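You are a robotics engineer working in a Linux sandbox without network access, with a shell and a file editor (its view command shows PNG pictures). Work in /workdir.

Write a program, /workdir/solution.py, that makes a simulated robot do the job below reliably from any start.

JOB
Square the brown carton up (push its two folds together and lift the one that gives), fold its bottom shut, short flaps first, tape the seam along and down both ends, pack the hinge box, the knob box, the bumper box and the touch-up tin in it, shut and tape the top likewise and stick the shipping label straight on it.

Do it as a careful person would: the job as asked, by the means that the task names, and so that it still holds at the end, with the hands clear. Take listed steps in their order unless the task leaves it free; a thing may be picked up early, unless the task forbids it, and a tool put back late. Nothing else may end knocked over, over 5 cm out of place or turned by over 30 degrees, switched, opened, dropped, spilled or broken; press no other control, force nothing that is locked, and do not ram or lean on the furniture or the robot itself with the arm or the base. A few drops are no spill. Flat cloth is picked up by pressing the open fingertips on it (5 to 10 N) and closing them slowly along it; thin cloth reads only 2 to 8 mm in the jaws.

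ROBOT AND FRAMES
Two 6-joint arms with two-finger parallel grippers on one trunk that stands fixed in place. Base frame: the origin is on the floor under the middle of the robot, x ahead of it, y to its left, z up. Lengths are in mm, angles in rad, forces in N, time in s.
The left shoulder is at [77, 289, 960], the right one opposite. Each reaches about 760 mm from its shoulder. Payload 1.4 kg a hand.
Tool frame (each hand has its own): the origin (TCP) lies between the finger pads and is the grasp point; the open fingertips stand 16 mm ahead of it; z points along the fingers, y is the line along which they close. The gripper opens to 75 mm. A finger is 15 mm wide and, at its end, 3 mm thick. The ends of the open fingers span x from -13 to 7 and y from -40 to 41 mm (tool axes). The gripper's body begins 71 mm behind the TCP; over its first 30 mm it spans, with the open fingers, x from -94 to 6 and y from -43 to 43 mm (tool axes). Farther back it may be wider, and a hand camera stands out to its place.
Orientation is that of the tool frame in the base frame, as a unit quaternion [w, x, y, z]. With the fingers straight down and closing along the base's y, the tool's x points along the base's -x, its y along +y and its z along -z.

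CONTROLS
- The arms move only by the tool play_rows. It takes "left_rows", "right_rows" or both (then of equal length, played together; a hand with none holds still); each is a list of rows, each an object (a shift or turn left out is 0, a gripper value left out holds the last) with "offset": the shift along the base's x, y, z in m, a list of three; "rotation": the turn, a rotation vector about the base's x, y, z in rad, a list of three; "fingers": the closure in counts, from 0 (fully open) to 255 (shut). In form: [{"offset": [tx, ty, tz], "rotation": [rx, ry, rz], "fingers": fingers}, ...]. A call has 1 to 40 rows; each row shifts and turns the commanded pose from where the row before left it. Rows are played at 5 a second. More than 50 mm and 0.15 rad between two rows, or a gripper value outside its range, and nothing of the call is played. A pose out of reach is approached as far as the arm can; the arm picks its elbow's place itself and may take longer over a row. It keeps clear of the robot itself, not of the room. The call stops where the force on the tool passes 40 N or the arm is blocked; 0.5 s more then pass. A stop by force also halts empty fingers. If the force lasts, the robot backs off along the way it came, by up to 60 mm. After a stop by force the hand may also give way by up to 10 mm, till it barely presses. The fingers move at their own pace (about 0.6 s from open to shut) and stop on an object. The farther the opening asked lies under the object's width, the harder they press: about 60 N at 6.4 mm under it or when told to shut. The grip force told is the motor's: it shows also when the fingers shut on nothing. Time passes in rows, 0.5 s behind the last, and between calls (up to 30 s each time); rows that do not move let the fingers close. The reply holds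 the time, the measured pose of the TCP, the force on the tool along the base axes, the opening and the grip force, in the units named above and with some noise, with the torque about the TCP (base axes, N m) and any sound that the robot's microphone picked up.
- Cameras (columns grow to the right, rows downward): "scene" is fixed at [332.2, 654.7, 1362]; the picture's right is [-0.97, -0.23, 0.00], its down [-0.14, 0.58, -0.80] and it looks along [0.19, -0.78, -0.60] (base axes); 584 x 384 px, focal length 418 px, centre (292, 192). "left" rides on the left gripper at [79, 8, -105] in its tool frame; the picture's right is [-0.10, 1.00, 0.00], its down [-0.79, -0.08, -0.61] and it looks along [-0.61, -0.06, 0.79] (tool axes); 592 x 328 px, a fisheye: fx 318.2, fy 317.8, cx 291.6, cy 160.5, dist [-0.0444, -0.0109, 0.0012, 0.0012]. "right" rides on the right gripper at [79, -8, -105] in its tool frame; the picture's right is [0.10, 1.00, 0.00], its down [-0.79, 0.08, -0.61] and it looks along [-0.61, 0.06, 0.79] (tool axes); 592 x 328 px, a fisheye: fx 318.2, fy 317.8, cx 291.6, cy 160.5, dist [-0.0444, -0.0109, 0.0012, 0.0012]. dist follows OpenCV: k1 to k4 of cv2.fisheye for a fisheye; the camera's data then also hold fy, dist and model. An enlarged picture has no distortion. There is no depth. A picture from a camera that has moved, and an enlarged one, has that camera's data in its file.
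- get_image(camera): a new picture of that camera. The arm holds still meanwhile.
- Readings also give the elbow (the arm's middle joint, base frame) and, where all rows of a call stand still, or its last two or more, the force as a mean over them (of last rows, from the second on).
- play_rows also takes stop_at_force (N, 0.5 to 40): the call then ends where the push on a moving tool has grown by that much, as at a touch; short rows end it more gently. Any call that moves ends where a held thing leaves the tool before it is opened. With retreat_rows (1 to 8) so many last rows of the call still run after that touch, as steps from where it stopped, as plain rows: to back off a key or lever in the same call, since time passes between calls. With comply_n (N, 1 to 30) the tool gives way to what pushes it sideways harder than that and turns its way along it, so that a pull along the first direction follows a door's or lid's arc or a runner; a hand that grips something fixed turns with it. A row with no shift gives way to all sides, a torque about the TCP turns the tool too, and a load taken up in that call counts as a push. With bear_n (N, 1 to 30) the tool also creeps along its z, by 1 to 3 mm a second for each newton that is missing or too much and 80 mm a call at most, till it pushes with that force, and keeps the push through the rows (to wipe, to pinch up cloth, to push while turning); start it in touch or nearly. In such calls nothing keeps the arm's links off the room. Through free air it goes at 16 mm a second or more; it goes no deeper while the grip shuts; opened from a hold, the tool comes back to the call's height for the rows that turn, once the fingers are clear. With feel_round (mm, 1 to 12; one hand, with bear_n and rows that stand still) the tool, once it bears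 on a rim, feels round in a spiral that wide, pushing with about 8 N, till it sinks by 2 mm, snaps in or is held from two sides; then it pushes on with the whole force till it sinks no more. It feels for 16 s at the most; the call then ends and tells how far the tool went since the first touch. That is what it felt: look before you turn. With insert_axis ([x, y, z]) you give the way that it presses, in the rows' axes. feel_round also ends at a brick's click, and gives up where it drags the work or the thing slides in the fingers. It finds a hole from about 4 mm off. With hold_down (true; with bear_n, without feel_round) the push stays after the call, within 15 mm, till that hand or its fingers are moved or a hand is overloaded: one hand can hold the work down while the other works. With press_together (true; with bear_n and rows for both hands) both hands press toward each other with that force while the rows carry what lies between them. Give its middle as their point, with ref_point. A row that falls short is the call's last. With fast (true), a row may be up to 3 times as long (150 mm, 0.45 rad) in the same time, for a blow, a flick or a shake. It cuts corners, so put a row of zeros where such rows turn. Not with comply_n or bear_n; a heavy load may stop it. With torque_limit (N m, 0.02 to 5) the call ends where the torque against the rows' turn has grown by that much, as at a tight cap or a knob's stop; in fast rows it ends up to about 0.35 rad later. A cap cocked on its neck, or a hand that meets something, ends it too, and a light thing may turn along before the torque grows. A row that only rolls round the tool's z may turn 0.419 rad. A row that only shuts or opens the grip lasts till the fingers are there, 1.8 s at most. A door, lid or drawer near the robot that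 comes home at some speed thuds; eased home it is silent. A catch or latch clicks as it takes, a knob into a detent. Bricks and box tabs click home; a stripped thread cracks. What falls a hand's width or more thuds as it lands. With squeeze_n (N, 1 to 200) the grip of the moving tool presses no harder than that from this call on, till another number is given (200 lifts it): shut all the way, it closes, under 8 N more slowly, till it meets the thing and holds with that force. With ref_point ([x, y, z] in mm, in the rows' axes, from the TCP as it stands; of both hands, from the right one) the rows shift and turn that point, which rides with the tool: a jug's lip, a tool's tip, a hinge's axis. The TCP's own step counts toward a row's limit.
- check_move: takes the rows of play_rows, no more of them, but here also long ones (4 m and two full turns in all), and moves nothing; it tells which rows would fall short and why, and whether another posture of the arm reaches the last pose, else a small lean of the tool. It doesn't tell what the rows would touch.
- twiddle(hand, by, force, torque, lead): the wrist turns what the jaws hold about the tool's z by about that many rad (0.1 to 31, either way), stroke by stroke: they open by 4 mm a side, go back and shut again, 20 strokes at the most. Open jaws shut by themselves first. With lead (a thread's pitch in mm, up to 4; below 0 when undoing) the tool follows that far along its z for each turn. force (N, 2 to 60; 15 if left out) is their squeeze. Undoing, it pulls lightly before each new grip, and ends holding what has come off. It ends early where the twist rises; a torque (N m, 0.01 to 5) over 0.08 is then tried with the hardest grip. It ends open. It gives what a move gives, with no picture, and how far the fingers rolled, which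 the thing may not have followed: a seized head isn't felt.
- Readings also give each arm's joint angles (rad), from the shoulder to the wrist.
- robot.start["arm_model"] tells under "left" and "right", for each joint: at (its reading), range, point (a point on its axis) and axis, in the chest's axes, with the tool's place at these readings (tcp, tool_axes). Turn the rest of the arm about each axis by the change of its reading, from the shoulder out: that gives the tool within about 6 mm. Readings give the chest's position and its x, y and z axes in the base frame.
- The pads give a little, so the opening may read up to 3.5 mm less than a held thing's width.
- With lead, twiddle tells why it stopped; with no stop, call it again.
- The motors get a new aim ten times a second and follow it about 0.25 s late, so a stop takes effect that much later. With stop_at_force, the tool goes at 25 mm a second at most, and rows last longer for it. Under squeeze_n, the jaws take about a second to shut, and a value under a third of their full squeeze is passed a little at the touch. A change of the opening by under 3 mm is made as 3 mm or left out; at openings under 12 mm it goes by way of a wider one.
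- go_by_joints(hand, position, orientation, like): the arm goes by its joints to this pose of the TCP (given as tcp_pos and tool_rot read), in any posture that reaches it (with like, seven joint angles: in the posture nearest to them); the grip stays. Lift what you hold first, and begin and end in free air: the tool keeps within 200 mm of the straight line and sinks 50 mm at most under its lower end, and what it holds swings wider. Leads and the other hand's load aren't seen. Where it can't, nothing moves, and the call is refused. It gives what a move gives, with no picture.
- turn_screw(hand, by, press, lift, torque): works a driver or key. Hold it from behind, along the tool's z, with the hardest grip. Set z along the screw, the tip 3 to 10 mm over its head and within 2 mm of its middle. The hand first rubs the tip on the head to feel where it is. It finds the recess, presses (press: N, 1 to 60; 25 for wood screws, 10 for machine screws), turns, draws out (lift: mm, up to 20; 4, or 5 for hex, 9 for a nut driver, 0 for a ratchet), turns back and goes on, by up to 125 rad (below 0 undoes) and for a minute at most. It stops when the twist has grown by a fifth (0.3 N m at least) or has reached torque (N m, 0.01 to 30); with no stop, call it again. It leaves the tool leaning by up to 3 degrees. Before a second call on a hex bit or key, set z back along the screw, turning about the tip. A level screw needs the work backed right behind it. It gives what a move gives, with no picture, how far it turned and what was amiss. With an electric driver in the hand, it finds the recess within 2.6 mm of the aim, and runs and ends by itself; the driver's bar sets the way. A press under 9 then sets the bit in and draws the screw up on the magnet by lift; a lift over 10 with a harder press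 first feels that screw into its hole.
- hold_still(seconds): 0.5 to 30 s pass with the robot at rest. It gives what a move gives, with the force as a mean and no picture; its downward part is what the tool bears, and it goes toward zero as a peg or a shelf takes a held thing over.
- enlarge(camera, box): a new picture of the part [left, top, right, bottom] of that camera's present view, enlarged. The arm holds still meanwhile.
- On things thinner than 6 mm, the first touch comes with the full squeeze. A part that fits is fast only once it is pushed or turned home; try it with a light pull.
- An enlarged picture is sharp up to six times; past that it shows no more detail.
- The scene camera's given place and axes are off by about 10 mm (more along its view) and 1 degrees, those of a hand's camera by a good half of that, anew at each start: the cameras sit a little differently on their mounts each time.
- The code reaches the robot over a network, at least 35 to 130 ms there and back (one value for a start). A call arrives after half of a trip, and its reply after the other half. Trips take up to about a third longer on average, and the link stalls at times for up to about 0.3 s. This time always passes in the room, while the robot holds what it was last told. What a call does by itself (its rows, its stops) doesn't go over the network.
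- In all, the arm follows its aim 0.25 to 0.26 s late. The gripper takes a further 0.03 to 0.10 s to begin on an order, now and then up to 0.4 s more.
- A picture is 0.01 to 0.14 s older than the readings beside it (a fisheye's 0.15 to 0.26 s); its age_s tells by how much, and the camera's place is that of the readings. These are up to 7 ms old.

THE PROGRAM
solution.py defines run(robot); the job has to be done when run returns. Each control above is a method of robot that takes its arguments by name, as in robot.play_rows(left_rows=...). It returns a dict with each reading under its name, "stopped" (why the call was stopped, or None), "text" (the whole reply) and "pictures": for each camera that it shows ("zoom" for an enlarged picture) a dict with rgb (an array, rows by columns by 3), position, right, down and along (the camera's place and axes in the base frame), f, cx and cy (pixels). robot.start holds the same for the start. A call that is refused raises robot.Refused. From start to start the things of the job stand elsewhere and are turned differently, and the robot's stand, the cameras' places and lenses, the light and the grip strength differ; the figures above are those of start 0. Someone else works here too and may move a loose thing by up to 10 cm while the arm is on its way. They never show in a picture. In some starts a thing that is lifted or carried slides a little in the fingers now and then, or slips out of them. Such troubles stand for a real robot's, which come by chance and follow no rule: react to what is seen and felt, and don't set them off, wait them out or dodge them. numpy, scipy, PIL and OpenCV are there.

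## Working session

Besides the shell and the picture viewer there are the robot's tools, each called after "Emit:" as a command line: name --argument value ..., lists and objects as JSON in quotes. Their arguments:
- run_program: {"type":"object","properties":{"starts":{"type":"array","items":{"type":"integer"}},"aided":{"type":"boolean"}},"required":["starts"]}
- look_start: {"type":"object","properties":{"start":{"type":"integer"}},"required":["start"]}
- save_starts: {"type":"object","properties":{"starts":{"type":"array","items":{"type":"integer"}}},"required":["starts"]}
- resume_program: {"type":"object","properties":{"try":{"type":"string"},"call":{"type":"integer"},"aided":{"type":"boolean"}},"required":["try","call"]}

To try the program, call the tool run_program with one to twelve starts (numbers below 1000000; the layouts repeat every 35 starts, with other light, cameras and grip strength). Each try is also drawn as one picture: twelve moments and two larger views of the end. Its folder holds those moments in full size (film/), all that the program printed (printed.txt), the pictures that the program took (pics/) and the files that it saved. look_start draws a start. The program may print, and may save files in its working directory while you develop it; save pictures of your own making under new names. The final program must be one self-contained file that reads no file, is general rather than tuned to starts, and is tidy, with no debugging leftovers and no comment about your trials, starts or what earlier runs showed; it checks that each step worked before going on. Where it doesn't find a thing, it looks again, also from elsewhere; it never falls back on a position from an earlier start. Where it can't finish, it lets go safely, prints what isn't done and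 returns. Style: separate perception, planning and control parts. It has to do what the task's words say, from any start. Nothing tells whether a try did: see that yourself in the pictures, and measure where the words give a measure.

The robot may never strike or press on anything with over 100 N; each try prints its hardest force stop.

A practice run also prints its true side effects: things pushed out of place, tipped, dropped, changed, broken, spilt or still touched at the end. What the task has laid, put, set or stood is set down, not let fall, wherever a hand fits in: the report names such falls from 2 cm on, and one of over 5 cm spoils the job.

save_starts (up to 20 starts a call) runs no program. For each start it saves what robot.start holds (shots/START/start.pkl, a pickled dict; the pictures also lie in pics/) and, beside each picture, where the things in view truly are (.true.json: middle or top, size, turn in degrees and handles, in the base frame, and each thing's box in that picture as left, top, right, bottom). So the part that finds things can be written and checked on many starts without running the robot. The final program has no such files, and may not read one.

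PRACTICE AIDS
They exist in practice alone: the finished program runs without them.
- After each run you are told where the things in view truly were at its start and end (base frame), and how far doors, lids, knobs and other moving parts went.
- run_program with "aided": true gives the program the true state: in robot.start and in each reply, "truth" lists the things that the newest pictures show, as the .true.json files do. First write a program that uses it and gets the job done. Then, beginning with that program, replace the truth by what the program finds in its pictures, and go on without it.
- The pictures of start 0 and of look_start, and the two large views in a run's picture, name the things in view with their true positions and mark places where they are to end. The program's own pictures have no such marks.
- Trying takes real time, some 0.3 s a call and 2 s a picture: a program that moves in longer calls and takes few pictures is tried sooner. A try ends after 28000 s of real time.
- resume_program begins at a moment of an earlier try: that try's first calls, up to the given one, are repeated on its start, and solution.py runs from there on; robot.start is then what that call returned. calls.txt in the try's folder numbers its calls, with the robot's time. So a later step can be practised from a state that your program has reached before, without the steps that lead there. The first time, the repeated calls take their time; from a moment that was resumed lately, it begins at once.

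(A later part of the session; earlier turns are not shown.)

Emit:
run_program --starts '[111,112,114,116,118,121,124,128,132,135,138,139]'

```text
start 111: the program ran to its end; ended at 1707 s after 869 calls; force stops 0; side effects: none; picture: runs/075_start111/film.png
truly, at the start (base frame, mm): brown carton middle [525.0, 205.0, 742.0], turned -90.0 degrees; hinge box middle [398.0, -164.0, 762.0], turned -179.0 degrees; brown carton inside top [480.0, 205.0, 828.0], turned -90.0 degrees; knob box middle [624.0, -304.0, 765.0], turned 169.0 degrees; bumper box middle [534.0, -143.0, 754.0], turned 2.0 degrees; touch-up tin middle [565.0, -229.0, 758.0], turned -179.0 degrees; shipping label middle [715.0, -210.0, 815.0], turned -90.0 degrees; orange profile block middle [420.0, -508.0, 761.0], turned -90.0 degrees; brown carton back bottom flap middle [431.0, 35.0, 752.0], turned to 0.0 degrees (shut 90.0, open 0.0); brown carton front bottom flap middle [431.0, 205.0, 742.0], turned to 0.0 degrees (shut 90.0, open 0.0); green profile block middle [470.0, -450.0, 761.0], turned -90.0 degrees; brown carton right bottom flap middle [435.0, 0.0, 745.0], turned to -0.0 degrees (shut 90.0, open 0.0); brown carton left bottom flap middle [435.0, 240.0, 749.0], turned to 0.0 degrees (shut 90.0, open 0.0); brown carton back wall middle [525.0, 35.0, 752.0], turned to 178.0 degrees (shut 90.0, open 0.0); red profile block middle [530.0, -508.0, 761.0], turned -90.0 degrees; brown carton right wall middle [525.0, 0.0, 745.0], turned to 2.0 degrees (shut 90.0, open 0.0)
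truly, at the end (base frame, mm): brown carton middle [452.0, -36.0, 792.0], turned -154.0 degrees; shipping label middle [432.0, 1.0, 845.0], turned -63.0 degrees; green profile block middle [470.0, -450.0, 761.0], turned -90.0 degrees; orange profile block middle [420.0, -508.0, 761.0], turned -90.0 degrees; brown carton right top flap middle [339.0, 7.0, 833.0], turned to 98.3 degrees (shut 90.0, open 0.0); brown carton right wall middle [301.0, -13.0, 792.0], turned to 88.0 degrees (shut 90.0, open 0.0); brown carton front top flap middle [433.0, 3.0, 843.0], turned to 90.4 degrees (shut 90.0, open 0.0); red profile block middle [530.0, -508.0, 761.0], turned -90.0 degrees; yellow profile block middle [590.0, -450.0, 761.0], turned -90.0 degrees
truly, parts that move: brown carton back bottom flap turns from 90 (shut) to 0 (open) degrees: 0 at the start, 0 to 90.5 on the way, 90 at the end; brown carton front bottom flap turns from 90 (shut) to 0 (open) degrees: 0 at the start, 0 to 90.7 on the way, 90 at the end; brown carton right bottom flap turns from 90 (shut) to 0 (open) degrees: -0 at the start, -0 to 159.1 on the way, 89.8 at the end; brown carton left bottom flap turns from 90 (shut) to 0 (open) degrees: 0 at the start, 0 to 162.7 on the way, 89.7 at the end; brown carton back wall turns from 90 (shut) to 0 (open) degrees: 178 at the start, 45 to 178 on the way, 92 at the end; brown carton right wall turns from 90 (shut) to 0 (open) degrees: 2 at the start, 2 to 135 on the way, 88 at the end; brown carton left wall turns from 90 (shut) to 0 (open) degrees: 2 at the start, 2 to 135 on the way, 88 at the end; brown carton left top flap turns from 90 (shut) to 0 (open) degrees: 0 at the start, 0 to 158.5 on the way, 95.9 at the end
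Trouble: an arm was held up on its way.
The carton is packed, taped and labelled.

start 112: the program ran to its end; ended at 2027 s after 1084 calls; force stops 0; side effects: none; picture: runs/075_start112/film.png
truly, at the start (base frame, mm): brown carton middle [421.0, 194.0, 742.0], turned -104.0 degrees; hinge box middle [390.0, -149.0, 762.0], turned 23.0 degrees; brown carton inside top [377.0, 205.0, 828.0], turned -104.0 degrees; knob box middle [534.0, -113.0, 765.0], turned -119.0 degrees; bumper box middle [337.0, -381.0, 754.0], turned -127.0 degrees; touch-up tin middle [407.0, -282.0, 758.0], turned 95.0 degrees; shipping label middle [531.0, -333.0, 815.0], turned -88.0 degrees; brown carton back bottom flap middle [288.0, 53.0, 752.0], turned to 0.0 degrees (shut 90.0, open 0.0); brown carton back wall middle [379.0, 30.0, 752.0], turned to 178.0 degrees (shut 90.0, open 0.0); brown carton right bottom flap middle [283.0, 18.0, 745.0], turned to -0.0 degrees (shut 90.0, open 0.0); brown carton front bottom flap middle [330.0, 217.0, 742.0], turned to 0.0 degrees (shut 90.0, open 0.0); brown carton right wall middle [370.0, -5.0, 745.0], turned to 2.0 degrees (shut 90.0, open 0.0); orange profile block middle [320.0, -508.0, 761.0], turned -90.0 degrees; brown carton left bottom flap middle [342.0, 251.0, 749.0], turned to 0.0 degrees (shut 90.0, open 0.0); green profile block middle [370.0, -450.0, 761.0], turned -90.0 degrees; brown carton left wall middle [429.0, 228.0, 749.0], turned to 2.0 degrees (shut 90.0, open 0.0)
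truly, at the end (base frame, mm): brown carton middle [449.0, -31.0, 792.0], turned -154.0 degrees; shipping label middle [433.0, 7.0, 845.0], turned -61.0 degrees; green profile block middle [370.0, -450.0, 761.0], turned -90.0 degrees; orange profile block middle [320.0, -508.0, 761.0], turned -90.0 degrees; red profile block middle [430.0, -508.0, 761.0], turned -90.0 degrees; yellow profile block middle [490.0, -450.0, 761.0], turned -90.0 degrees; label feeder middle [557.0, -332.0, 777.0], turned -88.0 degrees; brown carton right top flap middle [343.0, 12.0, 833.0], turned to 98.4 degrees (shut 90.0, open 0.0); brown carton right wall middle [304.0, -6.0, 792.0], turned to 91.7 degrees (shut 90.0, open 0.0); brown carton front top flap middle [430.0, 8.0, 843.0], turned to 90.5 degrees (shut 90.0, open 0.0); purple profile block middle [540.0, -508.0, 761.0], turned -90.0 degrees; red tape gun middle [518.0, 436.0, 769.0], turned 14.0 degrees
truly, parts that move: brown carton back bottom flap turns from 90 (shut) to 0 (open) degrees: 0 at the start, -1.4 to 90.5 on the way, 90 at the end; brown carton back wall turns from 90 (shut) to 0 (open) degrees: 178 at the start, 45 to 178 on the way, 88.3 at the end; brown carton right bottom flap turns from 90 (shut) to 0 (open) degrees: -0 at the start, -0 to 156.8 on the way, 89.7 at the end; brown carton front bottom flap turns from 90 (shut) to 0 (open) degrees: 0 at the start, -1.6 to 90.4 on the way, 90 at the end; brown carton right wall turns from 90 (shut) to 0 (open) degrees: 2 at the start, 2 to 135 on the way, 91.7 at the end; brown carton left bottom flap turns from 90 (shut) to 0 (open) degrees: 0 at the start, 0 to 161.2 on the way, 89.7 at the end; brown carton left wall turns from 90 (shut) to 0 (open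) degrees: 2 at the start, 2 to 135 on the way, 91.7 at the end; brown carton back top flap turns from 90 (shut) to 0 (open) degrees: 0 at the start, -2.4 to 90.5 on the way, 90.2 at the end
Trouble: the tape gun has slid in the fingers.
Trouble: an arm was held up on its way.
Trouble: something is in the way of the bumper box.
Trouble: something is in the way of the bumper box.
Trouble: something is in the way of the bumper box.
Trouble: something is in the way of the bumper box.
Trouble: an arm was held up on its way.
Trouble: the tape gun has been moved.
The carton is packed, taped and labelled.

start 114: the program ran to its end; ended at 1616 s after 860 calls; force stops 0; side effects: none; picture: runs/075_start114/film.png
truly, at the start (base frame, mm): hinge box middle [447.0, -140.0, 762.0], turned 25.0 degrees; brown carton inside top [368.0, 200.0, 828.0], turned -86.0 degrees; knob box middle [557.0, -145.0, 765.0], turned 28.0 degrees; bumper box middle [562.0, -360.0, 754.0], turned -42.0 degrees; touch-up tin middle [389.0, -241.0, 758.0], turned 142.0 degrees; shipping label middle [693.0, -214.0, 815.0], turned -76.0 degrees; brown carton front bottom flap middle [319.0, 197.0, 742.0], turned to 0.0 degrees (shut 90.0, open 0.0); orange profile block middle [370.0, -508.0, 761.0], turned -90.0 degrees; brown carton left bottom flap middle [321.0, 232.0, 749.0], turned to 0.0 degrees (shut 90.0, open 0.0); brown carton back bottom flap middle [330.0, 27.0, 752.0], turned to 0.0 degrees (shut 90.0, open 0.0); green profile block middle [420.0, -450.0, 761.0], turned -90.0 degrees; brown carton left wall middle [410.0, 238.0, 749.0], turned to 2.0 degrees (shut 90.0, open 0.0); brown carton back wall middle [424.0, 34.0, 752.0], turned to 178.0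 degrees (shut 90.0, open 0.0); brown carton right bottom flap middle [336.0, -7.0, 745.0], turned to -0.0 degrees (shut 90.0, open 0.0); brown carton right wall middle [426.0, -2.0, 745.0], turned to 2.0 degrees (shut 90.0, open 0.0); red profile block middle [480.0, -508.0, 761.0], turned -90.0 degrees
truly, at the end (base frame, mm): brown carton middle [463.0, -30.0, 792.0], turned -153.0 degrees; shipping label middle [442.0, 4.0, 845.0], turned -66.0 degrees; green profile block middle [420.0, -450.0, 761.0], turned -90.0 degrees; orange profile block middle [370.0, -508.0, 761.0], turned -90.0 degrees; brown carton right top flap middle [350.0, 11.0, 833.0], turned to 97.6 degrees (shut 90.0, open 0.0); red profile block middle [480.0, -508.0, 761.0], turned -90.0 degrees; yellow profile block middle [540.0, -450.0, 761.0], turned -90.0 degrees; brown carton right wall middle [312.0, -10.0, 792.0], turned to 87.7 degrees (shut 90.0, open 0.0); red tape gun middle [463.0, 425.0, 769.0], turned 7.0 degrees; brown carton front top flap middle [443.0, 9.0, 843.0], turned to 90.4 degrees (shut 90.0, open 0.0)
truly, parts that move: brown carton front bottom flap turns from 90 (shut) to 0 (open) degrees: 0 at the start, 0 to 90.5 on the way, 90 at the end; brown carton left bottom flap turns from 90 (shut) to 0 (open) degrees: 0 at the start, 0 to 159.5 on the way, 89.7 at the end; brown carton back bottom flap turns from 90 (shut) to 0 (open) degrees: 0 at the start, 0 to 90.6 on the way, 90 at the end; brown carton left wall turns from 90 (shut) to 0 (open) degrees: 2 at the start, 2 to 135 on the way, 87.7 at the end; brown carton back wall turns from 90 (shut) to 0 (open) degrees: 178 at the start, 45 to 178 on the way, 92.3 at the end; brown carton right bottom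 flap turns from 90 (shut) to 0 (open) degrees: -0 at the start, -0 to 157.9 on the way, 89.7 at the end; brown carton right wall turns from 90 (shut) to 0 (open) degrees: 2 at the start, 2 to 135 on the way, 87.7 at the end; brown carton left top flap turns from 90 (shut) to 0 (open) degrees: 0 at the start, 0 to 160.5 on the way, 96.9 at the end
The carton is packed, taped and labelled.

start 116: the program ran to its end; ended at 1757 s after 881 calls; force stops 0; side effects: none; picture: runs/075_start116/film.png
truly, at the start (base frame, mm): brown carton middle [425.0, 205.0, 742.0], turned -90.0 degrees; hinge box middle [580.0, -326.0, 762.0], turned -18.0 degrees; brown carton inside top [380.0, 205.0, 828.0], turned -90.0 degrees; knob box middle [464.0, -151.0, 765.0], turned -88.0 degrees; bumper box middle [601.0, -64.0, 754.0], turned 96.0 degrees; touch-up tin middle [342.0, -342.0, 758.0], turned 31.0 degrees; shipping label middle [615.0, -210.0, 815.0], turned -90.0 degrees; orange profile block middle [320.0, -508.0, 761.0], turned -90.0 degrees; brown carton left bottom flap middle [335.0, 240.0, 749.0], turned to 0.0 degrees (shut 90.0, open 0.0); brown carton front bottom flap middle [331.0, 205.0, 742.0], turned to 0.0 degrees (shut 90.0, open 0.0); green profile block middle [370.0, -450.0, 761.0], turned -90.0 degrees; brown carton left wall middle [425.0, 240.0, 749.0], turned to 2.0 degrees (shut 90.0, open 0.0); red profile block middle [430.0, -508.0, 761.0], turned -90.0 degrees; brown carton back bottom flap middle [331.0, 35.0, 752.0], turned to 0.0 degrees (shut 90.0, open 0.0); brown carton back wall middle [425.0, 35.0, 752.0], turned to 178.0 degrees (shut 90.0, open 0.0); brown carton left top flap middle [515.0, 240.0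, 749.0], turned to 0.0 degrees (shut 90.0, open 0.0)
truly, at the end (base frame, mm): brown carton middle [452.0, -34.0, 792.0], turned -153.0 degrees; shipping label middle [436.0, 4.0, 845.0], turned -65.0 degrees; green profile block middle [370.0, -450.0, 761.0], turned -90.0 degrees; orange profile block middle [320.0, -508.0, 761.0], turned -90.0 degrees; red profile block middle [430.0, -508.0, 761.0], turned -90.0 degrees; yellow profile block middle [490.0, -450.0, 761.0], turned -90.0 degrees; red tape gun middle [441.0, 450.0, 769.0], turned 4.0 degrees; brown carton right top flap middle [341.0, 6.0, 835.0], turned to 95.7 degrees (shut 90.0, open 0.0); brown carton right wall middle [303.0, -14.0, 792.0], turned to 89.3 degrees (shut 90.0, open 0.0); brown carton front top flap middle [433.0, 4.0, 843.0], turned to 90.7 degrees (shut 90.0, open 0.0); purple profile block middle [540.0, -508.0, 761.0], turned -90.0 degrees
truly, parts that move: brown carton left bottom flap turns from 90 (shut) to 0 (open) degrees: 0 at the start, 0 to 162 on the way, 89.7 at the end; brown carton front bottom flap turns from 90 (shut) to 0 (open) degrees: 0 at the start, -0.2 to 90.7 on the way, 90 at the end; brown carton left wall turns from 90 (shut) to 0 (open) degrees: 2 at the start, 2 to 135 on the way, 89.3 at the end; brown carton back bottom flap turns from 90 (shut) to 0 (open) degrees: 0 at the start, 0 to 90.8 on the way, 90 at the end; brown carton back wall turns from 90 (shut) to 0 (open) degrees: 178 at the start, 45 to 178 on the way, 90.7 at the end; brown carton left top flap turns from 90 (shut) to 0 (open) degrees: 0 at the start, 0 to 163.9 on the way, 99.1 at the end; brown carton front top flap turns from 90 (shut) to 0 (open) degrees: 0 at the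 start, -1.4 to 90.7 on the way, 90.7 at the end; brown carton right bottom flap turns from 90 (shut) to 0 (open) degrees: -0 at the start, -0 to 159.9 on the way, 89.8 at the end
The carton is packed, taped and labelled.

start 118: the program ran to its end; ended at 1578 s after 787 calls; force stops 0; side effects: none; picture: runs/075_start118/film.png
truly, at the start (base frame, mm): brown carton middle [435.0, 148.0, 742.0], turned -81.0 degrees; hinge box middle [390.0, -180.0, 762.0], turned 8.0 degrees; brown carton inside top [391.0, 141.0, 828.0], turned -81.0 degrees; knob box middle [338.0, -271.0, 765.0], turned 88.0 degrees; bumper box middle [499.0, -214.0, 754.0], turned -174.0 degrees; touch-up tin middle [434.0, -313.0, 758.0], turned -107.0 degrees; shipping label middle [624.0, -183.0, 815.0], turned -91.0 degrees; orange profile block middle [320.0, -508.0, 761.0], turned -90.0 degrees; brown carton front bottom flap middle [342.0, 134.0, 742.0], turned to 0.0 degrees (shut 90.0, open 0.0); green profile block middle [370.0, -450.0, 761.0], turned -90.0 degrees; brown carton left bottom flap middle [341.0, 169.0, 749.0], turned to 0.0 degrees (shut 90.0, open 0.0); brown carton back bottom flap middle [368.0, -34.0, 752.0], turned to 0.0 degrees (shut 90.0, open 0.0); brown carton left wall middle [430.0, 183.0, 749.0], turned to 2.0 degrees (shut 90.0, open 0.0); red profile block middle [430.0, -508.0, 761.0], turned -90.0 degrees; brown carton right bottom flap middle [377.0, -68.0, 745.0], turned to -0.0 degrees (shut 90.0, open 0.0); brown carton back wall middle [460.0, -20.0, 752.0], turned to 178.0 degrees (shut 90.0, open 0.0)
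truly, at the end (base frame, mm): brown carton middle [451.0, -35.0, 792.0], turned -154.0 degrees; shipping label middle [624.0, -183.0, 815.0], turned -91.0 degrees; red tape gun middle [739.0, 526.0, 769.0], turned -145.0 degrees; green profile block middle [370.0, -450.0, 761.0], turned -90.0 degrees; orange profile block middle [320.0, -508.0, 761.0], turned -90.0 degrees; leaflet middle [788.0, 153.0, 873.0], turned -94.0 degrees; brown carton left wall middle [519.0, 96.0, 792.0], turned to 87.9 degrees (shut 90.0, open 0.0); red profile block middle [430.0, -508.0, 761.0], turned -90.0 degrees; yellow profile block middle [490.0, -450.0, 761.0], turned -90.0 degrees; brown carton left top flap middle [481.0, 75.0, 834.0], turned to 97.1 degrees (shut 90.0, open 0.0); brown carton front top flap middle [436.0, -4.0, 869.0], turned to 53.4 degrees (shut 90.0, open 0.0); brown carton right top flap middle [338.0, 8.0, 834.0], turned to 97.2 degrees (shut 90.0, open 0.0); brown carton back top flap middle [384.0, 87.0, 869.0], turned to 53.5 degrees (shut 90.0, open 0.0); brown carton back wall middle [369.0, 118.0, 792.0], turned to 92.1 degrees (shut 90.0, open 0.0); brown carton right wall middle [301.0, -12.0, 792.0], turned to 87.9 degrees (shut 90.0, open 0.0); purple profile block middle [540.0, -508.0, 761.0], turned -90.0 degrees
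truly, parts that move: brown carton front bottom flap turns from 90 (shut) to 0 (open) degrees: 0 at the start, 0 to 90.5 on the way, 90 at the end; brown carton left bottom flap turns from 90 (shut) to 0 (open) degrees: 0 at the start, 0 to 160 on the way, 89.7 at the end; brown carton back bottom flap turns from 90 (shut) to 0 (open) degrees: 0 at the start, 0 to 90.4 on the way, 90 at the end; brown carton left wall turns from 90 (shut) to 0 (open) degrees: 2 at the start, 2 to 135 on the way, 87.9 at the end; brown carton right bottom flap turns from 90 (shut) to 0 (open) degrees: -0 at the start, -0 to 157.5 on the way, 89.8 at the end; brown carton back wall turns from 90 (shut) to 0 (open) degrees: 178 at the start, 45 to 178 on the way, 92.1 at the end; brown carton right wall turns from 90 (shut) to 0 (open) degrees: 2 at the start, 2 to 135 on the way, 87.9 at the end; brown carton front top flap turns from 90 (shut) to 0 (open) degrees: 0 at the start, 0 to 90.4 on the way, 53.4 at the end
Trouble: the touch-up tin has been moved.
Trouble: an arm was held up on its way.
Trouble: the tape gun has been moved.
Trouble: the left hand cannot reach [652. 424. 871.].
Trouble: the left hand cannot reach [652. 424. 871.].
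Trouble: the left hand cannot reach [652. 424. 871.].
Trouble: the left hand cannot reach [652. 424. 871.].
Trouble: the left hand cannot reach [652. 424. 871.].
Not done: taping the top, putting the tape gun back, sticking the label on.

start 121: the program ran to its end; ended at 2026 s after 1111 calls; force stops 0; side effects: none; picture: runs/075_start121/film.png
truly, at the start (base frame, mm): brown carton middle [425.0, 205.0, 742.0], turned -90.0 degrees; hinge box middle [337.0, -120.0, 762.0], turned 1.0 degrees; brown carton inside top [380.0, 205.0, 828.0], turned -90.0 degrees; knob box middle [299.0, -332.0, 765.0], turned 34.0 degrees; bumper box middle [463.0, -212.0, 754.0], turned -94.0 degrees; touch-up tin middle [276.0, -219.0, 758.0], turned -158.0 degrees; shipping label middle [615.0, -210.0, 815.0], turned -90.0 degrees; orange profile block middle [320.0, -508.0, 761.0], turned -90.0 degrees; green profile block middle [370.0, -450.0, 761.0], turned -90.0 degrees; brown carton front bottom flap middle [331.0, 205.0, 742.0], turned to 0.0 degrees (shut 90.0, open 0.0); brown carton left bottom flap middle [335.0, 240.0, 749.0], turned to 0.0 degrees (shut 90.0, open 0.0); brown carton back bottom flap middle [331.0, 35.0, 752.0], turned to 0.0 degrees (shut 90.0, open 0.0); red profile block middle [430.0, -508.0, 761.0], turned -90.0 degrees; brown carton left wall middle [425.0, 240.0, 749.0], turned to 2.0 degrees (shut 90.0, open 0.0); brown carton back wall middle [425.0, 35.0, 752.0], turned to 178.0 degrees (shut 90.0, open 0.0); yellow profile block middle [490.0, -450.0, 761.0], turned -90.0 degrees
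truly, at the end (base frame, mm): brown carton middle [456.0, -31.0, 792.0], turned -152.0 degrees; shipping label middle [438.0, 7.0, 845.0], turned -63.0 degrees; green profile block middle [370.0, -450.0, 761.0], turned -90.0 degrees; orange profile block middle [320.0, -508.0, 761.0], turned -90.0 degrees; yellow profile block middle [490.0, -450.0, 761.0], turned -90.0 degrees; red profile block middle [430.0, -508.0, 761.0], turned -90.0 degrees; red tape gun middle [441.0, 455.0, 769.0], turned 5.0 degrees; brown carton right top flap middle [348.0, 9.0, 832.0], turned to 99.4 degrees (shut 90.0, open 0.0); brown carton right wall middle [310.0, -9.0, 792.0], turned to 91.2 degrees (shut 90.0, open 0.0); brown carton front top flap middle [436.0, 7.0, 843.0], turned to 90.6 degrees (shut 90.0, open 0.0); purple profile block middle [540.0, -508.0, 761.0], turned -90.0 degrees; label feeder middle [641.0, -210.0, 777.0], turned -90.0 degrees
truly, parts that move: brown carton front bottom flap turns from 90 (shut) to 0 (open) degrees: 0 at the start, -1 to 90.5 on the way, 90 at the end; brown carton left bottom flap turns from 90 (shut) to 0 (open) degrees: 0 at the start, 0 to 162.5 on the way, 92.8 at the end; brown carton back bottom flap turns from 90 (shut) to 0 (open) degrees: 0 at the start, -0.7 to 90.6 on the way, 90 at the end; brown carton left wall turns from 90 (shut) to 0 (open) degrees: 2 at the start, 2 to 135 on the way, 91.2 at the end; brown carton back wall turns from 90 (shut) to 0 (open) degrees: 178 at the start, 45 to 178 on the way, 88.8 at the end; brown carton right wall turns from 90 (shut) to 0 (open) degrees: 2 at the start, 2 to 135 on the way, 91.2 at the end; brown carton front top flap turns from 90 (shut) to 0 (open) degrees: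 0 at the start, -0.4 to 90.6 on the way, 90.6 at the end; brown carton left top flap turns from 90 (shut) to 0 (open) degrees: 0 at the start, 0 to 160.8 on the way, 97.5 at the end
Trouble: the tape gun has slid in the fingers.
Trouble: an arm was held up on its way.
Trouble: the tape gun has been moved.
Trouble: the tape gun has slid in the fingers.
Trouble: the tape gun has slid in the fingers.
The carton is packed, taped and labelled.

start 124: the program ran to its end; ended at 1667 s after 830 calls; force stops 0; side effects: none; picture: runs/075_start124/film.png
truly, at the start (base frame, mm): hinge box middle [335.0, -154.0, 762.0], turned -26.0 degrees; brown carton inside top [441.0, 166.0, 828.0], turned -83.0 degrees; knob box middle [402.0, -302.0, 765.0], turned -16.0 degrees; bumper box middle [523.0, -165.0, 754.0], turned -15.0 degrees; touch-up tin middle [393.0, -387.0, 758.0], turned 162.0 degrees; shipping label middle [613.0, -248.0, 815.0], turned -89.0 degrees; orange profile block middle [320.0, -558.0, 761.0], turned -90.0 degrees; green profile block middle [370.0, -500.0, 761.0], turned -90.0 degrees; brown carton front bottom flap middle [392.0, 160.0, 742.0], turned to 0.0 degrees (shut 90.0, open 0.0); red profile block middle [430.0, -558.0, 761.0], turned -90.0 degrees; brown carton left bottom flap middle [391.0, 196.0, 749.0], turned to 0.0 degrees (shut 90.0, open 0.0); brown carton back bottom flap middle [413.0, -8.0, 752.0], turned to 0.0 degrees (shut 90.0, open 0.0); brown carton right bottom flap middle [421.0, -43.0, 745.0], turned to -0.0 degrees (shut 90.0, open 0.0); yellow profile block middle [490.0, -500.0, 761.0], turned -90.0 degrees; brown carton left wall middle [481.0, 207.0, 749.0], turned to 2.0 degrees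 (shut 90.0, open 0.0); brown carton back wall middle [506.0, 3.0, 752.0], turned to 178.0 degrees (shut 90.0, open 0.0)
truly, at the end (base frame, mm): brown carton middle [451.0, -35.0, 792.0], turned -154.0 degrees; shipping label middle [430.0, -1.0, 845.0], turned -67.0 degrees; green profile block middle [370.0, -500.0, 761.0], turned -90.0 degrees; orange profile block middle [320.0, -558.0, 761.0], turned -90.0 degrees; brown carton right top flap middle [341.0, 9.0, 834.0], turned to 96.5 degrees (shut 90.0, open 0.0); red tape gun middle [450.0, 391.0, 769.0], turned -6.0 degrees; brown carton right wall middle [303.0, -10.0, 792.0], turned to 89.6 degrees (shut 90.0, open 0.0); yellow profile block middle [490.0, -500.0, 761.0], turned -90.0 degrees; brown carton front top flap middle [432.0, 4.0, 843.0], turned to 90.6 degrees (shut 90.0, open 0.0); red profile block middle [430.0, -558.0, 761.0], turned -90.0 degrees
truly, parts that move: brown carton front bottom flap turns from 90 (shut) to 0 (open) degrees: 0 at the start, -1.5 to 90.7 on the way, 90 at the end; brown carton left bottom flap turns from 90 (shut) to 0 (open) degrees: 0 at the start, 0 to 160.8 on the way, 89.7 at the end; brown carton back bottom flap turns from 90 (shut) to 0 (open) degrees: 0 at the start, -1.4 to 90.8 on the way, 90 at the end; brown carton right bottom flap turns from 90 (shut) to 0 (open) degrees: -0 at the start, -0 to 163.5 on the way, 90.7 at the end; brown carton left wall turns from 90 (shut) to 0 (open) degrees: 2 at the start, 2 to 135 on the way, 89.6 at the end; brown carton back wall turns from 90 (shut) to 0 (open) degrees: 178 at the start, 45 to 178 on the way, 90.4 at the end; brown carton right wall turns from 90 (shut) to 0 (open) degrees: 2 at the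 start, 2 to 135 on the way, 89.6 at the end; brown carton left top flap turns from 90 (shut) to 0 (open) degrees: 0 at the start, 0 to 154 on the way, 96.4 at the end
Trouble: the tape gun has slid in the fingers.
The carton is packed, taped and labelled.

start 128: the program ran to its end; ended at 1650 s after 833 calls; force stops 0; side effects: none; picture: runs/075_start128/film.png
truly, at the start (base frame, mm): hinge box middle [470.0, -238.0, 762.0], turned 140.0 degrees; brown carton inside top [380.0, 155.0, 828.0], turned -90.0 degrees; knob box middle [313.0, -402.0, 765.0], turned -53.0 degrees; bumper box middle [612.0, -104.0, 754.0], turned 46.0 degrees; touch-up tin middle [495.0, -385.0, 758.0], turned -15.0 degrees; shipping label middle [615.0, -260.0, 815.0], turned -90.0 degrees; brown carton front bottom flap middle [331.0, 155.0, 742.0], turned to 0.0 degrees (shut 90.0, open 0.0); brown carton left bottom flap middle [335.0, 190.0, 749.0], turned to 0.0 degrees (shut 90.0, open 0.0); brown carton back bottom flap middle [331.0, -15.0, 752.0], turned to 0.0 degrees (shut 90.0, open 0.0); brown carton left wall middle [425.0, 190.0, 749.0], turned to 2.0 degrees (shut 90.0, open 0.0); brown carton back wall middle [425.0, -15.0, 752.0], turned to 178.0 degrees (shut 90.0, open 0.0); brown carton right bottom flap middle [335.0, -50.0, 745.0], turned to -0.0 degrees (shut 90.0, open 0.0); orange profile block middle [320.0, -558.0, 761.0], turned -90.0 degrees; green profile block middle [370.0, -500.0, 761.0], turned -90.0 degrees; brown carton right wall middle [425.0, -50.0, 745.0], turned to 2.0 degrees (shut 90.0, open 0.0); brown carton left top flap middle [515.0, 190.0, 749.0], turned to 0.0 degrees (shut 90.0, open 0.0)
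truly, at the end (base frame, mm): brown carton middle [445.0, -35.0, 792.0], turned -153.0 degrees; shipping label middle [428.0, 5.0, 845.0], turned -66.0 degrees; green profile block middle [370.0, -500.0, 761.0], turned -90.0 degrees; orange profile block middle [320.0, -558.0, 761.0], turned -90.0 degrees; yellow profile block middle [490.0, -500.0, 761.0], turned -90.0 degrees; brown carton right top flap middle [336.0, 7.0, 831.0], turned to 100.9 degrees (shut 90.0, open 0.0); red profile block middle [430.0, -558.0, 761.0], turned -90.0 degrees; brown carton right wall middle [298.0, -12.0, 792.0], turned to 90.5 degrees (shut 90.0, open 0.0); brown carton front top flap middle [426.0, 4.0, 842.0], turned to 90.8 degrees (shut 90.0, open 0.0); red tape gun middle [446.0, 401.0, 769.0], turned 4.0 degrees
truly, parts that move: brown carton front bottom flap turns from 90 (shut) to 0 (open) degrees: 0 at the start, 0 to 90.5 on the way, 90 at the end; brown carton left bottom flap turns from 90 (shut) to 0 (open) degrees: 0 at the start, 0 to 159.8 on the way, 89.7 at the end; brown carton back bottom flap turns from 90 (shut) to 0 (open) degrees: 0 at the start, 0 to 90.7 on the way, 90 at the end; brown carton left wall turns from 90 (shut) to 0 (open) degrees: 2 at the start, 2 to 135 on the way, 90.5 at the end; brown carton back wall turns from 90 (shut) to 0 (open) degrees: 178 at the start, 45 to 178 on the way, 89.5 at the end; brown carton right bottom flap turns from 90 (shut) to 0 (open) degrees: -0 at the start, -0 to 157.7 on the way, 89.8 at the end; brown carton right wall turns from 90 (shut) to 0 (open) degrees: 2 at the start, 2 to 135 on the way, 90.5 at the end; brown carton left top flap turns from 90 (shut) to 0 (open) degrees: 0 at the start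, 0 to 162.2 on the way, 98.1 at the end
Trouble: the tape gun has slid in the fingers.
The carton is packed, taped and labelled.

start 132: the program ran to its end; ended at 1664 s after 833 calls; force stops 1, the hardest at 40 N; side effects: none; picture: runs/075_start132/film.png
truly, at the start (base frame, mm): brown carton middle [414.0, 209.0, 742.0], turned -62.0 degrees; hinge box middle [472.0, -150.0, 762.0], turned 4.0 degrees; brown carton inside top [375.0, 188.0, 828.0], turned -62.0 degrees; knob box middle [355.0, -258.0, 765.0], turned 130.0 degrees; bumper box middle [581.0, -160.0, 754.0], turned 99.0 degrees; touch-up tin middle [470.0, -270.0, 758.0], turned 93.0 degrees; shipping label middle [667.0, -198.0, 815.0], turned -83.0 degrees; brown carton front bottom flap middle [331.0, 164.0, 742.0], turned to 0.0 degrees (shut 90.0, open 0.0); brown carton left bottom flap middle [318.0, 197.0, 749.0], turned to 0.0 degrees (shut 90.0, open 0.0); brown carton back bottom flap middle [412.0, 15.0, 752.0], turned to 0.0 degrees (shut 90.0, open 0.0); orange profile block middle [370.0, -508.0, 761.0], turned -90.0 degrees; brown carton left wall middle [397.0, 240.0, 749.0], turned to 2.0 degrees (shut 90.0, open 0.0); green profile block middle [420.0, -450.0, 761.0], turned -90.0 degrees; brown carton right bottom flap middle [432.0, -14.0, 745.0], turned to -0.0 degrees (shut 90.0, open 0.0); brown carton back wall middle [495.0, 60.0, 752.0], turned to 178.0 degrees (shut 90.0, open 0.0); red profile block middle [480.0, -508.0, 761.0], turned -90.0 degrees
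truly, at the end (base frame, mm): brown carton middle [453.0, -33.0, 792.0], turned -153.0 degrees; shipping label middle [434.0, 3.0, 845.0], turned -62.0 degrees; green profile block middle [420.0, -450.0, 761.0], turned -90.0 degrees; orange profile block middle [370.0, -508.0, 761.0], turned -90.0 degrees; red profile block middle [480.0, -508.0, 761.0], turned -90.0 degrees; brown carton right top flap middle [339.0, 8.0, 832.0], turned to 99.7 degrees (shut 90.0, open 0.0); yellow profile block middle [540.0, -450.0, 761.0], turned -90.0 degrees; brown carton right wall middle [302.0, -13.0, 792.0], turned to 88.1 degrees (shut 90.0, open 0.0); brown carton front top flap middle [433.0, 6.0, 843.0], turned to 90.5 degrees (shut 90.0, open 0.0)
truly, parts that move: brown carton front bottom flap turns from 90 (shut) to 0 (open) degrees: 0 at the start, 0 to 90.5 on the way, 90 at the end; brown carton left bottom flap turns from 90 (shut) to 0 (open) degrees: 0 at the start, 0 to 159 on the way, 89.7 at the end; brown carton back bottom flap turns from 90 (shut) to 0 (open) degrees: 0 at the start, 0 to 90.6 on the way, 90 at the end; brown carton left wall turns from 90 (shut) to 0 (open) degrees: 2 at the start, 2 to 135 on the way, 88.1 at the end; brown carton right bottom flap turns from 90 (shut) to 0 (open) degrees: -0 at the start, -0 to 162.4 on the way, 89.8 at the end; brown carton back wall turns from 90 (shut) to 0 (open) degrees: 178 at the start, 45 to 178 on the way, 91.9 at the end; brown carton left top flap turns from 90 (shut) to 0 (open) degrees: 0 at the start, 0 to 160.4 on the way, 97 at the end; brown carton front top flap turns from 90 (shut) to 0 (open) degrees: 0 at the start, 0 to 90.5 on the way, 90.5 at the end
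Trouble: an arm was held up on its way.
The carton is packed, taped and labelled.

start 135: the program ran to its end; ended at 1518 s after 775 calls; force stops 0; side effects: none; picture: runs/075_start135/film.png
truly, at the start (base frame, mm): brown carton middle [305.0, 67.0, 742.0], turned -73.0 degrees; hinge box middle [405.0, -286.0, 762.0], turned -78.0 degrees; brown carton inside top [262.0, 53.0, 828.0], turned -73.0 degrees; knob box middle [298.0, -416.0, 765.0], turned -33.0 degrees; bumper box middle [601.0, -123.0, 754.0], turned -134.0 degrees; touch-up tin middle [396.0, -403.0, 758.0], turned -66.0 degrees; shipping label middle [521.0, -417.0, 815.0], turned -56.0 degrees; orange profile block middle [270.0, -608.0, 761.0], turned -90.0 degrees; green profile block middle [320.0, -550.0, 761.0], turned -90.0 degrees; brown carton left wall middle [294.0, 100.0, 749.0], turned to 2.0 degrees (shut 90.0, open 0.0); brown carton left bottom flap middle [208.0, 73.0, 749.0], turned to 0.0 degrees (shut 90.0, open 0.0); brown carton front bottom flap middle [215.0, 39.0, 742.0], turned to 0.0 degrees (shut 90.0, open 0.0); red profile block middle [380.0, -608.0, 761.0], turned -90.0 degrees; brown carton left top flap middle [380.0, 127.0, 749.0], turned to 0.0 degrees (shut 90.0, open 0.0); brown carton front top flap middle [394.0, 95.0, 742.0], turned to 0.0 degrees (shut 90.0, open 0.0); brown carton back wall middle [355.0, -95.0, 752.0], turned to 178.0 degrees (shut 90.0, open 0.0)
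truly, at the end (base frame, mm): brown carton middle [456.0, -40.0, 792.0], turned -154.0 degrees; shipping label middle [438.0, -6.0, 845.0], turned -67.0 degrees; green profile block middle [320.0, -550.0, 761.0], turned -90.0 degrees; red tape gun middle [401.0, 341.0, 769.0], turned 5.0 degrees; label feeder middle [543.0, -403.0, 777.0], turned -56.0 degrees; brown carton right top flap middle [343.0, 3.0, 834.0], turned to 96.4 degrees (shut 90.0, open 0.0); yellow profile block middle [440.0, -550.0, 761.0], turned -90.0 degrees; brown carton right wall middle [305.0, -17.0, 792.0], turned to 87.7 degrees (shut 90.0, open 0.0); orange profile block middle [270.0, -608.0, 761.0], turned -90.0 degrees; brown carton front top flap middle [437.0, -1.0, 843.0], turned to 90.4 degrees (shut 90.0, open 0.0); red profile block middle [380.0, -608.0, 761.0], turned -90.0 degrees
truly, parts that move: brown carton left wall turns from 90 (shut) to 0 (open) degrees: 2 at the start, 2 to 135 on the way, 87.7 at the end; brown carton left bottom flap turns from 90 (shut) to 0 (open) degrees: 0 at the start, 0 to 164.7 on the way, 89.7 at the end; brown carton front bottom flap turns from 90 (shut) to 0 (open) degrees: 0 at the start, 0 to 90.7 on the way, 90 at the end; brown carton left top flap turns from 90 (shut) to 0 (open) degrees: 0 at the start, 0 to 161.9 on the way, 97.9 at the end; brown carton front top flap turns from 90 (shut) to 0 (open) degrees: 0 at the start, -1 to 90.5 on the way, 90.4 at the end; brown carton back wall turns from 90 (shut) to 0 (open) degrees: 178 at the start, 45 to 178 on the way, 92.3 at the end; brown carton back bottom flap turns from 90 (shut) to 0 (open) degrees: 0 at the start, 0 to 90.7 on the way, 90 at the end; brown carton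 right wall turns from 90 (shut) to 0 (open) degrees: 2 at the start, 2 to 135 on the way, 87.7 at the end
Trouble: the hinge box has been moved.
The carton is packed, taped and labelled.

start 138: the program ran to its end; ended at 1613 s after 831 calls; force stops 0; side effects: none; picture: runs/075_start138/film.png
truly, at the start (base frame, mm): hinge box middle [373.0, -181.0, 762.0], turned -131.0 degrees; brown carton inside top [436.0, 190.0, 828.0], turned -113.0 degrees; knob box middle [472.0, -236.0, 765.0], turned 108.0 degrees; bumper box middle [588.0, -369.0, 754.0], turned 29.0 degrees; touch-up tin middle [388.0, -373.0, 758.0], turned 45.0 degrees; shipping label middle [664.0, -202.0, 815.0], turned -76.0 degrees; brown carton back bottom flap middle [324.0, 53.0, 752.0], turned to 0.0 degrees (shut 90.0, open 0.0); brown carton right bottom flap middle [314.0, 20.0, 745.0], turned to -0.0 degrees (shut 90.0, open 0.0); orange profile block middle [370.0, -508.0, 761.0], turned -90.0 degrees; brown carton back wall middle [410.0, 16.0, 752.0], turned to 178.0 degrees (shut 90.0, open 0.0); brown carton right wall middle [396.0, -16.0, 745.0], turned to 2.0 degrees (shut 90.0, open 0.0); green profile block middle [420.0, -450.0, 761.0], turned -90.0 degrees; brown carton front bottom flap middle [391.0, 210.0, 742.0], turned to 0.0 degrees (shut 90.0, open 0.0); brown carton left bottom flap middle [409.0, 240.0, 749.0], turned to 0.0 degrees (shut 90.0, open 0.0); brown carton back top flap middle [496.0, -21.0, 752.0], turned to 0.0 degrees (shut 90.0, open 0.0); brown carton left wall middle [491.0, 205.0, 749.0], turned to 2.0 degrees (shut 90.0, open 0.0)
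truly, at the end (base frame, mm): brown carton middle [451.0, -37.0, 792.0], turned -155.0 degrees; shipping label middle [431.0, -3.0, 845.0], turned -65.0 degrees; green profile block middle [420.0, -450.0, 761.0], turned -90.0 degrees; orange profile block middle [370.0, -508.0, 761.0], turned -90.0 degrees; brown carton right top flap middle [339.0, 8.0, 834.0], turned to 96.6 degrees (shut 90.0, open 0.0); red profile block middle [480.0, -508.0, 761.0], turned -90.0 degrees; brown carton right wall middle [301.0, -12.0, 792.0], turned to 87.7 degrees (shut 90.0, open 0.0); yellow profile block middle [540.0, -450.0, 761.0], turned -90.0 degrees; brown carton front top flap middle [433.0, 2.0, 843.0], turned to 90.5 degrees (shut 90.0, open 0.0); red tape gun middle [522.0, 419.0, 769.0], turned 2.0 degrees
truly, parts that move: brown carton back bottom flap turns from 90 (shut) to 0 (open) degrees: 0 at the start, 0 to 90.5 on the way, 90 at the end; brown carton right bottom flap turns from 90 (shut) to 0 (open) degrees: -0 at the start, -0 to 159.4 on the way, 89.7 at the end; brown carton back wall turns from 90 (shut) to 0 (open) degrees: 178 at the start, 45 to 178 on the way, 92.3 at the end; brown carton right wall turns from 90 (shut) to 0 (open) degrees: 2 at the start, 2 to 135 on the way, 87.7 at the end; brown carton front bottom flap turns from 90 (shut) to 0 (open) degrees: 0 at the start, 0 to 90.5 on the way, 90 at the end; brown carton left bottom flap turns from 90 (shut) to 0 (open) degrees: 0 at the start, 0 to 158.2 on the way, 89.7 at the end; brown carton back top flap turns from 90 (shut) to 0 (open) degrees: 0 at the start, 0 to 90.5 on the way, 90.1 at the end; brown carton left wall turns from 90 (shut) to 0 (open) degrees: 2 at the start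, 2 to 135 on the way, 87.7 at the end
Trouble: the knob box has been moved.
The carton is packed, taped and labelled.

start 139: the program ran to its end; ended at 1619 s after 825 calls; force stops 0; side effects: none; picture: runs/075_start139/film.png
truly, at the start (base frame, mm): brown carton middle [425.0, 155.0, 742.0], turned -90.0 degrees; hinge box middle [325.0, -193.0, 762.0], turned 79.0 degrees; brown carton inside top [380.0, 155.0, 828.0], turned -90.0 degrees; knob box middle [382.0, -297.0, 765.0], turned -169.0 degrees; bumper box middle [625.0, -124.0, 754.0], turned 127.0 degrees; touch-up tin middle [510.0, -313.0, 758.0], turned 150.0 degrees; shipping label middle [615.0, -260.0, 815.0], turned -90.0 degrees; brown carton front bottom flap middle [331.0, 155.0, 742.0], turned to 0.0 degrees (shut 90.0, open 0.0); brown carton left bottom flap middle [335.0, 190.0, 749.0], turned to 0.0 degrees (shut 90.0, open 0.0); brown carton left wall middle [425.0, 190.0, 749.0], turned to 2.0 degrees (shut 90.0, open 0.0); brown carton back bottom flap middle [331.0, -15.0, 752.0], turned to 0.0 degrees (shut 90.0, open 0.0); brown carton right bottom flap middle [335.0, -50.0, 745.0], turned to -0.0 degrees (shut 90.0, open 0.0); brown carton back wall middle [425.0, -15.0, 752.0], turned to 178.0 degrees (shut 90.0, open 0.0); brown carton right wall middle [425.0, -50.0, 745.0], turned to 2.0 degrees (shut 90.0, open 0.0); brown carton left top flap middle [515.0, 190.0, 749.0], turned to 0.0 degrees (shut 90.0, open 0.0); brown carton front top flap middle [519.0, 155.0, 742.0], turned to 0.0 degrees (shut 90.0, open 0.0)
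truly, at the end (base frame, mm): brown carton middle [454.0, -30.0, 792.0], turned -153.0 degrees; shipping label middle [434.0, 4.0, 845.0], turned -62.0 degrees; green profile block middle [370.0, -500.0, 761.0], turned -90.0 degrees; orange profile block middle [320.0, -558.0, 761.0], turned -90.0 degrees; red tape gun middle [442.0, 401.0, 769.0], turned 5.0 degrees; brown carton right top flap middle [341.0, 11.0, 836.0], turned to 94.4 degrees (shut 90.0, open 0.0); yellow profile block middle [490.0, -500.0, 761.0], turned -90.0 degrees; red profile block middle [430.0, -558.0, 761.0], turned -90.0 degrees; brown carton right wall middle [303.0, -10.0, 792.0], turned to 87.8 degrees (shut 90.0, open 0.0); brown carton front top flap middle [434.0, 8.0, 843.0], turned to 90.5 degrees (shut 90.0, open 0.0)
truly, parts that move: brown carton front bottom flap turns from 90 (shut) to 0 (open) degrees: 0 at the start, -1.5 to 90.7 on the way, 90 at the end; brown carton left bottom flap turns from 90 (shut) to 0 (open) degrees: 0 at the start, 0 to 160.2 on the way, 89.7 at the end; brown carton left wall turns from 90 (shut) to 0 (open) degrees: 2 at the start, 2 to 135 on the way, 87.8 at the end; brown carton back bottom flap turns from 90 (shut) to 0 (open) degrees: 0 at the start, -1.4 to 90.8 on the way, 90 at the end; brown carton right bottom flap turns from 90 (shut) to 0 (open) degrees: -0 at the start, -0 to 165.1 on the way, 89.8 at the end; brown carton back wall turns from 90 (shut) to 0 (open) degrees: 178 at the start, 45 to 178 on the way, 92.2 at the end; brown carton right wall turns from 90 (shut) to 0 (open) degrees: 2 at the start, 2 to 135 on the way, 87.8 at the end; brown carton left top flap turns from 90 (shut) to 0 (open) degrees: 0 at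 the start, 0 to 161.8 on the way, 98.1 at the end
Trouble: an arm was held up on its way.
The carton is packed, taped and labelled.
```

```bash
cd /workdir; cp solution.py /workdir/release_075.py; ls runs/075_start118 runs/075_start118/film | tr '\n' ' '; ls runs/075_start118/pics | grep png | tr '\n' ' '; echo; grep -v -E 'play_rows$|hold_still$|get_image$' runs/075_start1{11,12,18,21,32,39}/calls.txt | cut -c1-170
```

```text
runs/075_start118: calls.txt film film.png pics printed.txt solution.py  runs/075_start118/film: 00_0s.png 01_51s.png 02_86s.png 03_162s.png 04_256s.png 05_364s.png 06_565s.png 07_734s.png 08_909s.png 09_1132s.png 10_1331s.png 11_1578s.png 000_left.png 000_right.png 000_scene.png 005_left.png 009_left.png 012_left.png 017_left.png 020_left.png 024_left.png 028_left.png 031_left.png 035_left.png 039_left.png 043_left.png 047_right.png 050_right.png 054_right.png 058_right.png 062_right.png 066_right.png 070_right.png 073_right.png 077_right.png 081_right.png 084_right.png 088_right.png 092_right.png 114_right.png 117_right.png 141_right.png 144_left.png 159_left.png 164_left.png 166_right.png 171_left.png 175_right.png 181_left.png 183_right.png 211_left.png 214_right.png 219_left.png 221_right.png 232_left.png 235_right.png 240_left.png 242_right.png 252_left.png 255_right.png 260_left.png 262_right.png 273_left.png 276_right.png 281_left.png 283_right.png 293_left.png 297_right.png 302_left.png 304_right.png 314_left.png 317_right.png 321_left.png 323_right.png 334_left.png 337_right.png 341_left.png 350_left.png 353_left.png 356_right.png 363_left.png 405_left.png 408_right.png 413_left.png 415_right.png 425_left.png 428_right.png 432_left.png 434_right.png 444_left.png 447_right.png 451_left.png 453_right.png 464_left.png 467_right.png 471_left.png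 473_right.png 484_left.png 487_right.png 491_left.png 493_right.png 503_left.png 506_right.png 511_right.png 543_right.png 546_right.png 578_right.png 581_right.png 609_right.png 612_right.png 615_right.png 618_right.png 621_right.png 626_left.png 629_right.png 633_right.png 659_right.png 662_left.png 666_right.png 671_left.png 673_right.png 682_left.png 685_right.png 689_left.png 691_right.png 701_left.png 704_right.png 708_left.png 710_right.png 718_left.png 721_right.png 726_left.png 728_right.png 737_left.png 740_right.png 744_left.png 752_left.png 755_left.png 758_right.png 776_left.png 779_right.png 783_left.png 786_left.png 789_left.png 792_left.png 795_left.png 800_left.png 803_right.png 810_left.png 813_right.png 819_left.png 822_right.png 828_left.png 831_right.png 837_left.png 841_right.png 847_left.png 850_left.png 
runs/075_start111/calls.txt:104 185.0 s go_by_joints
runs/075_start111/calls.txt:108 189.8 s go_by_joints
runs/075_start112/calls.txt:518 982.4 s go_by_joints
runs/075_start112/calls.txt:522 986.9 s go_by_joints
runs/075_start112/calls.txt:1001 1870.7 s go_by_joints
runs/075_start112/calls.txt:1005 1876.7 s go_by_joints
runs/075_start118/calls.txt:707 1402.7 s go_by_joints
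runs/075_start118/calls.txt:711 1409.2 s go_by_joints
runs/075_start121/calls.txt:866 1539.0 s go_by_joints
runs/075_start121/calls.txt:870 1546.2 s go_by_joints
runs/075_start132/calls.txt:652 1306.2 s go_by_joints
runs/075_start132/calls.txt:656 1313.0 s go_by_joints
runs/075_start139/calls.txt:540 1055.1 s go_by_joints
runs/075_start139/calls.txt:544 1059.8 s go_by_joints
```

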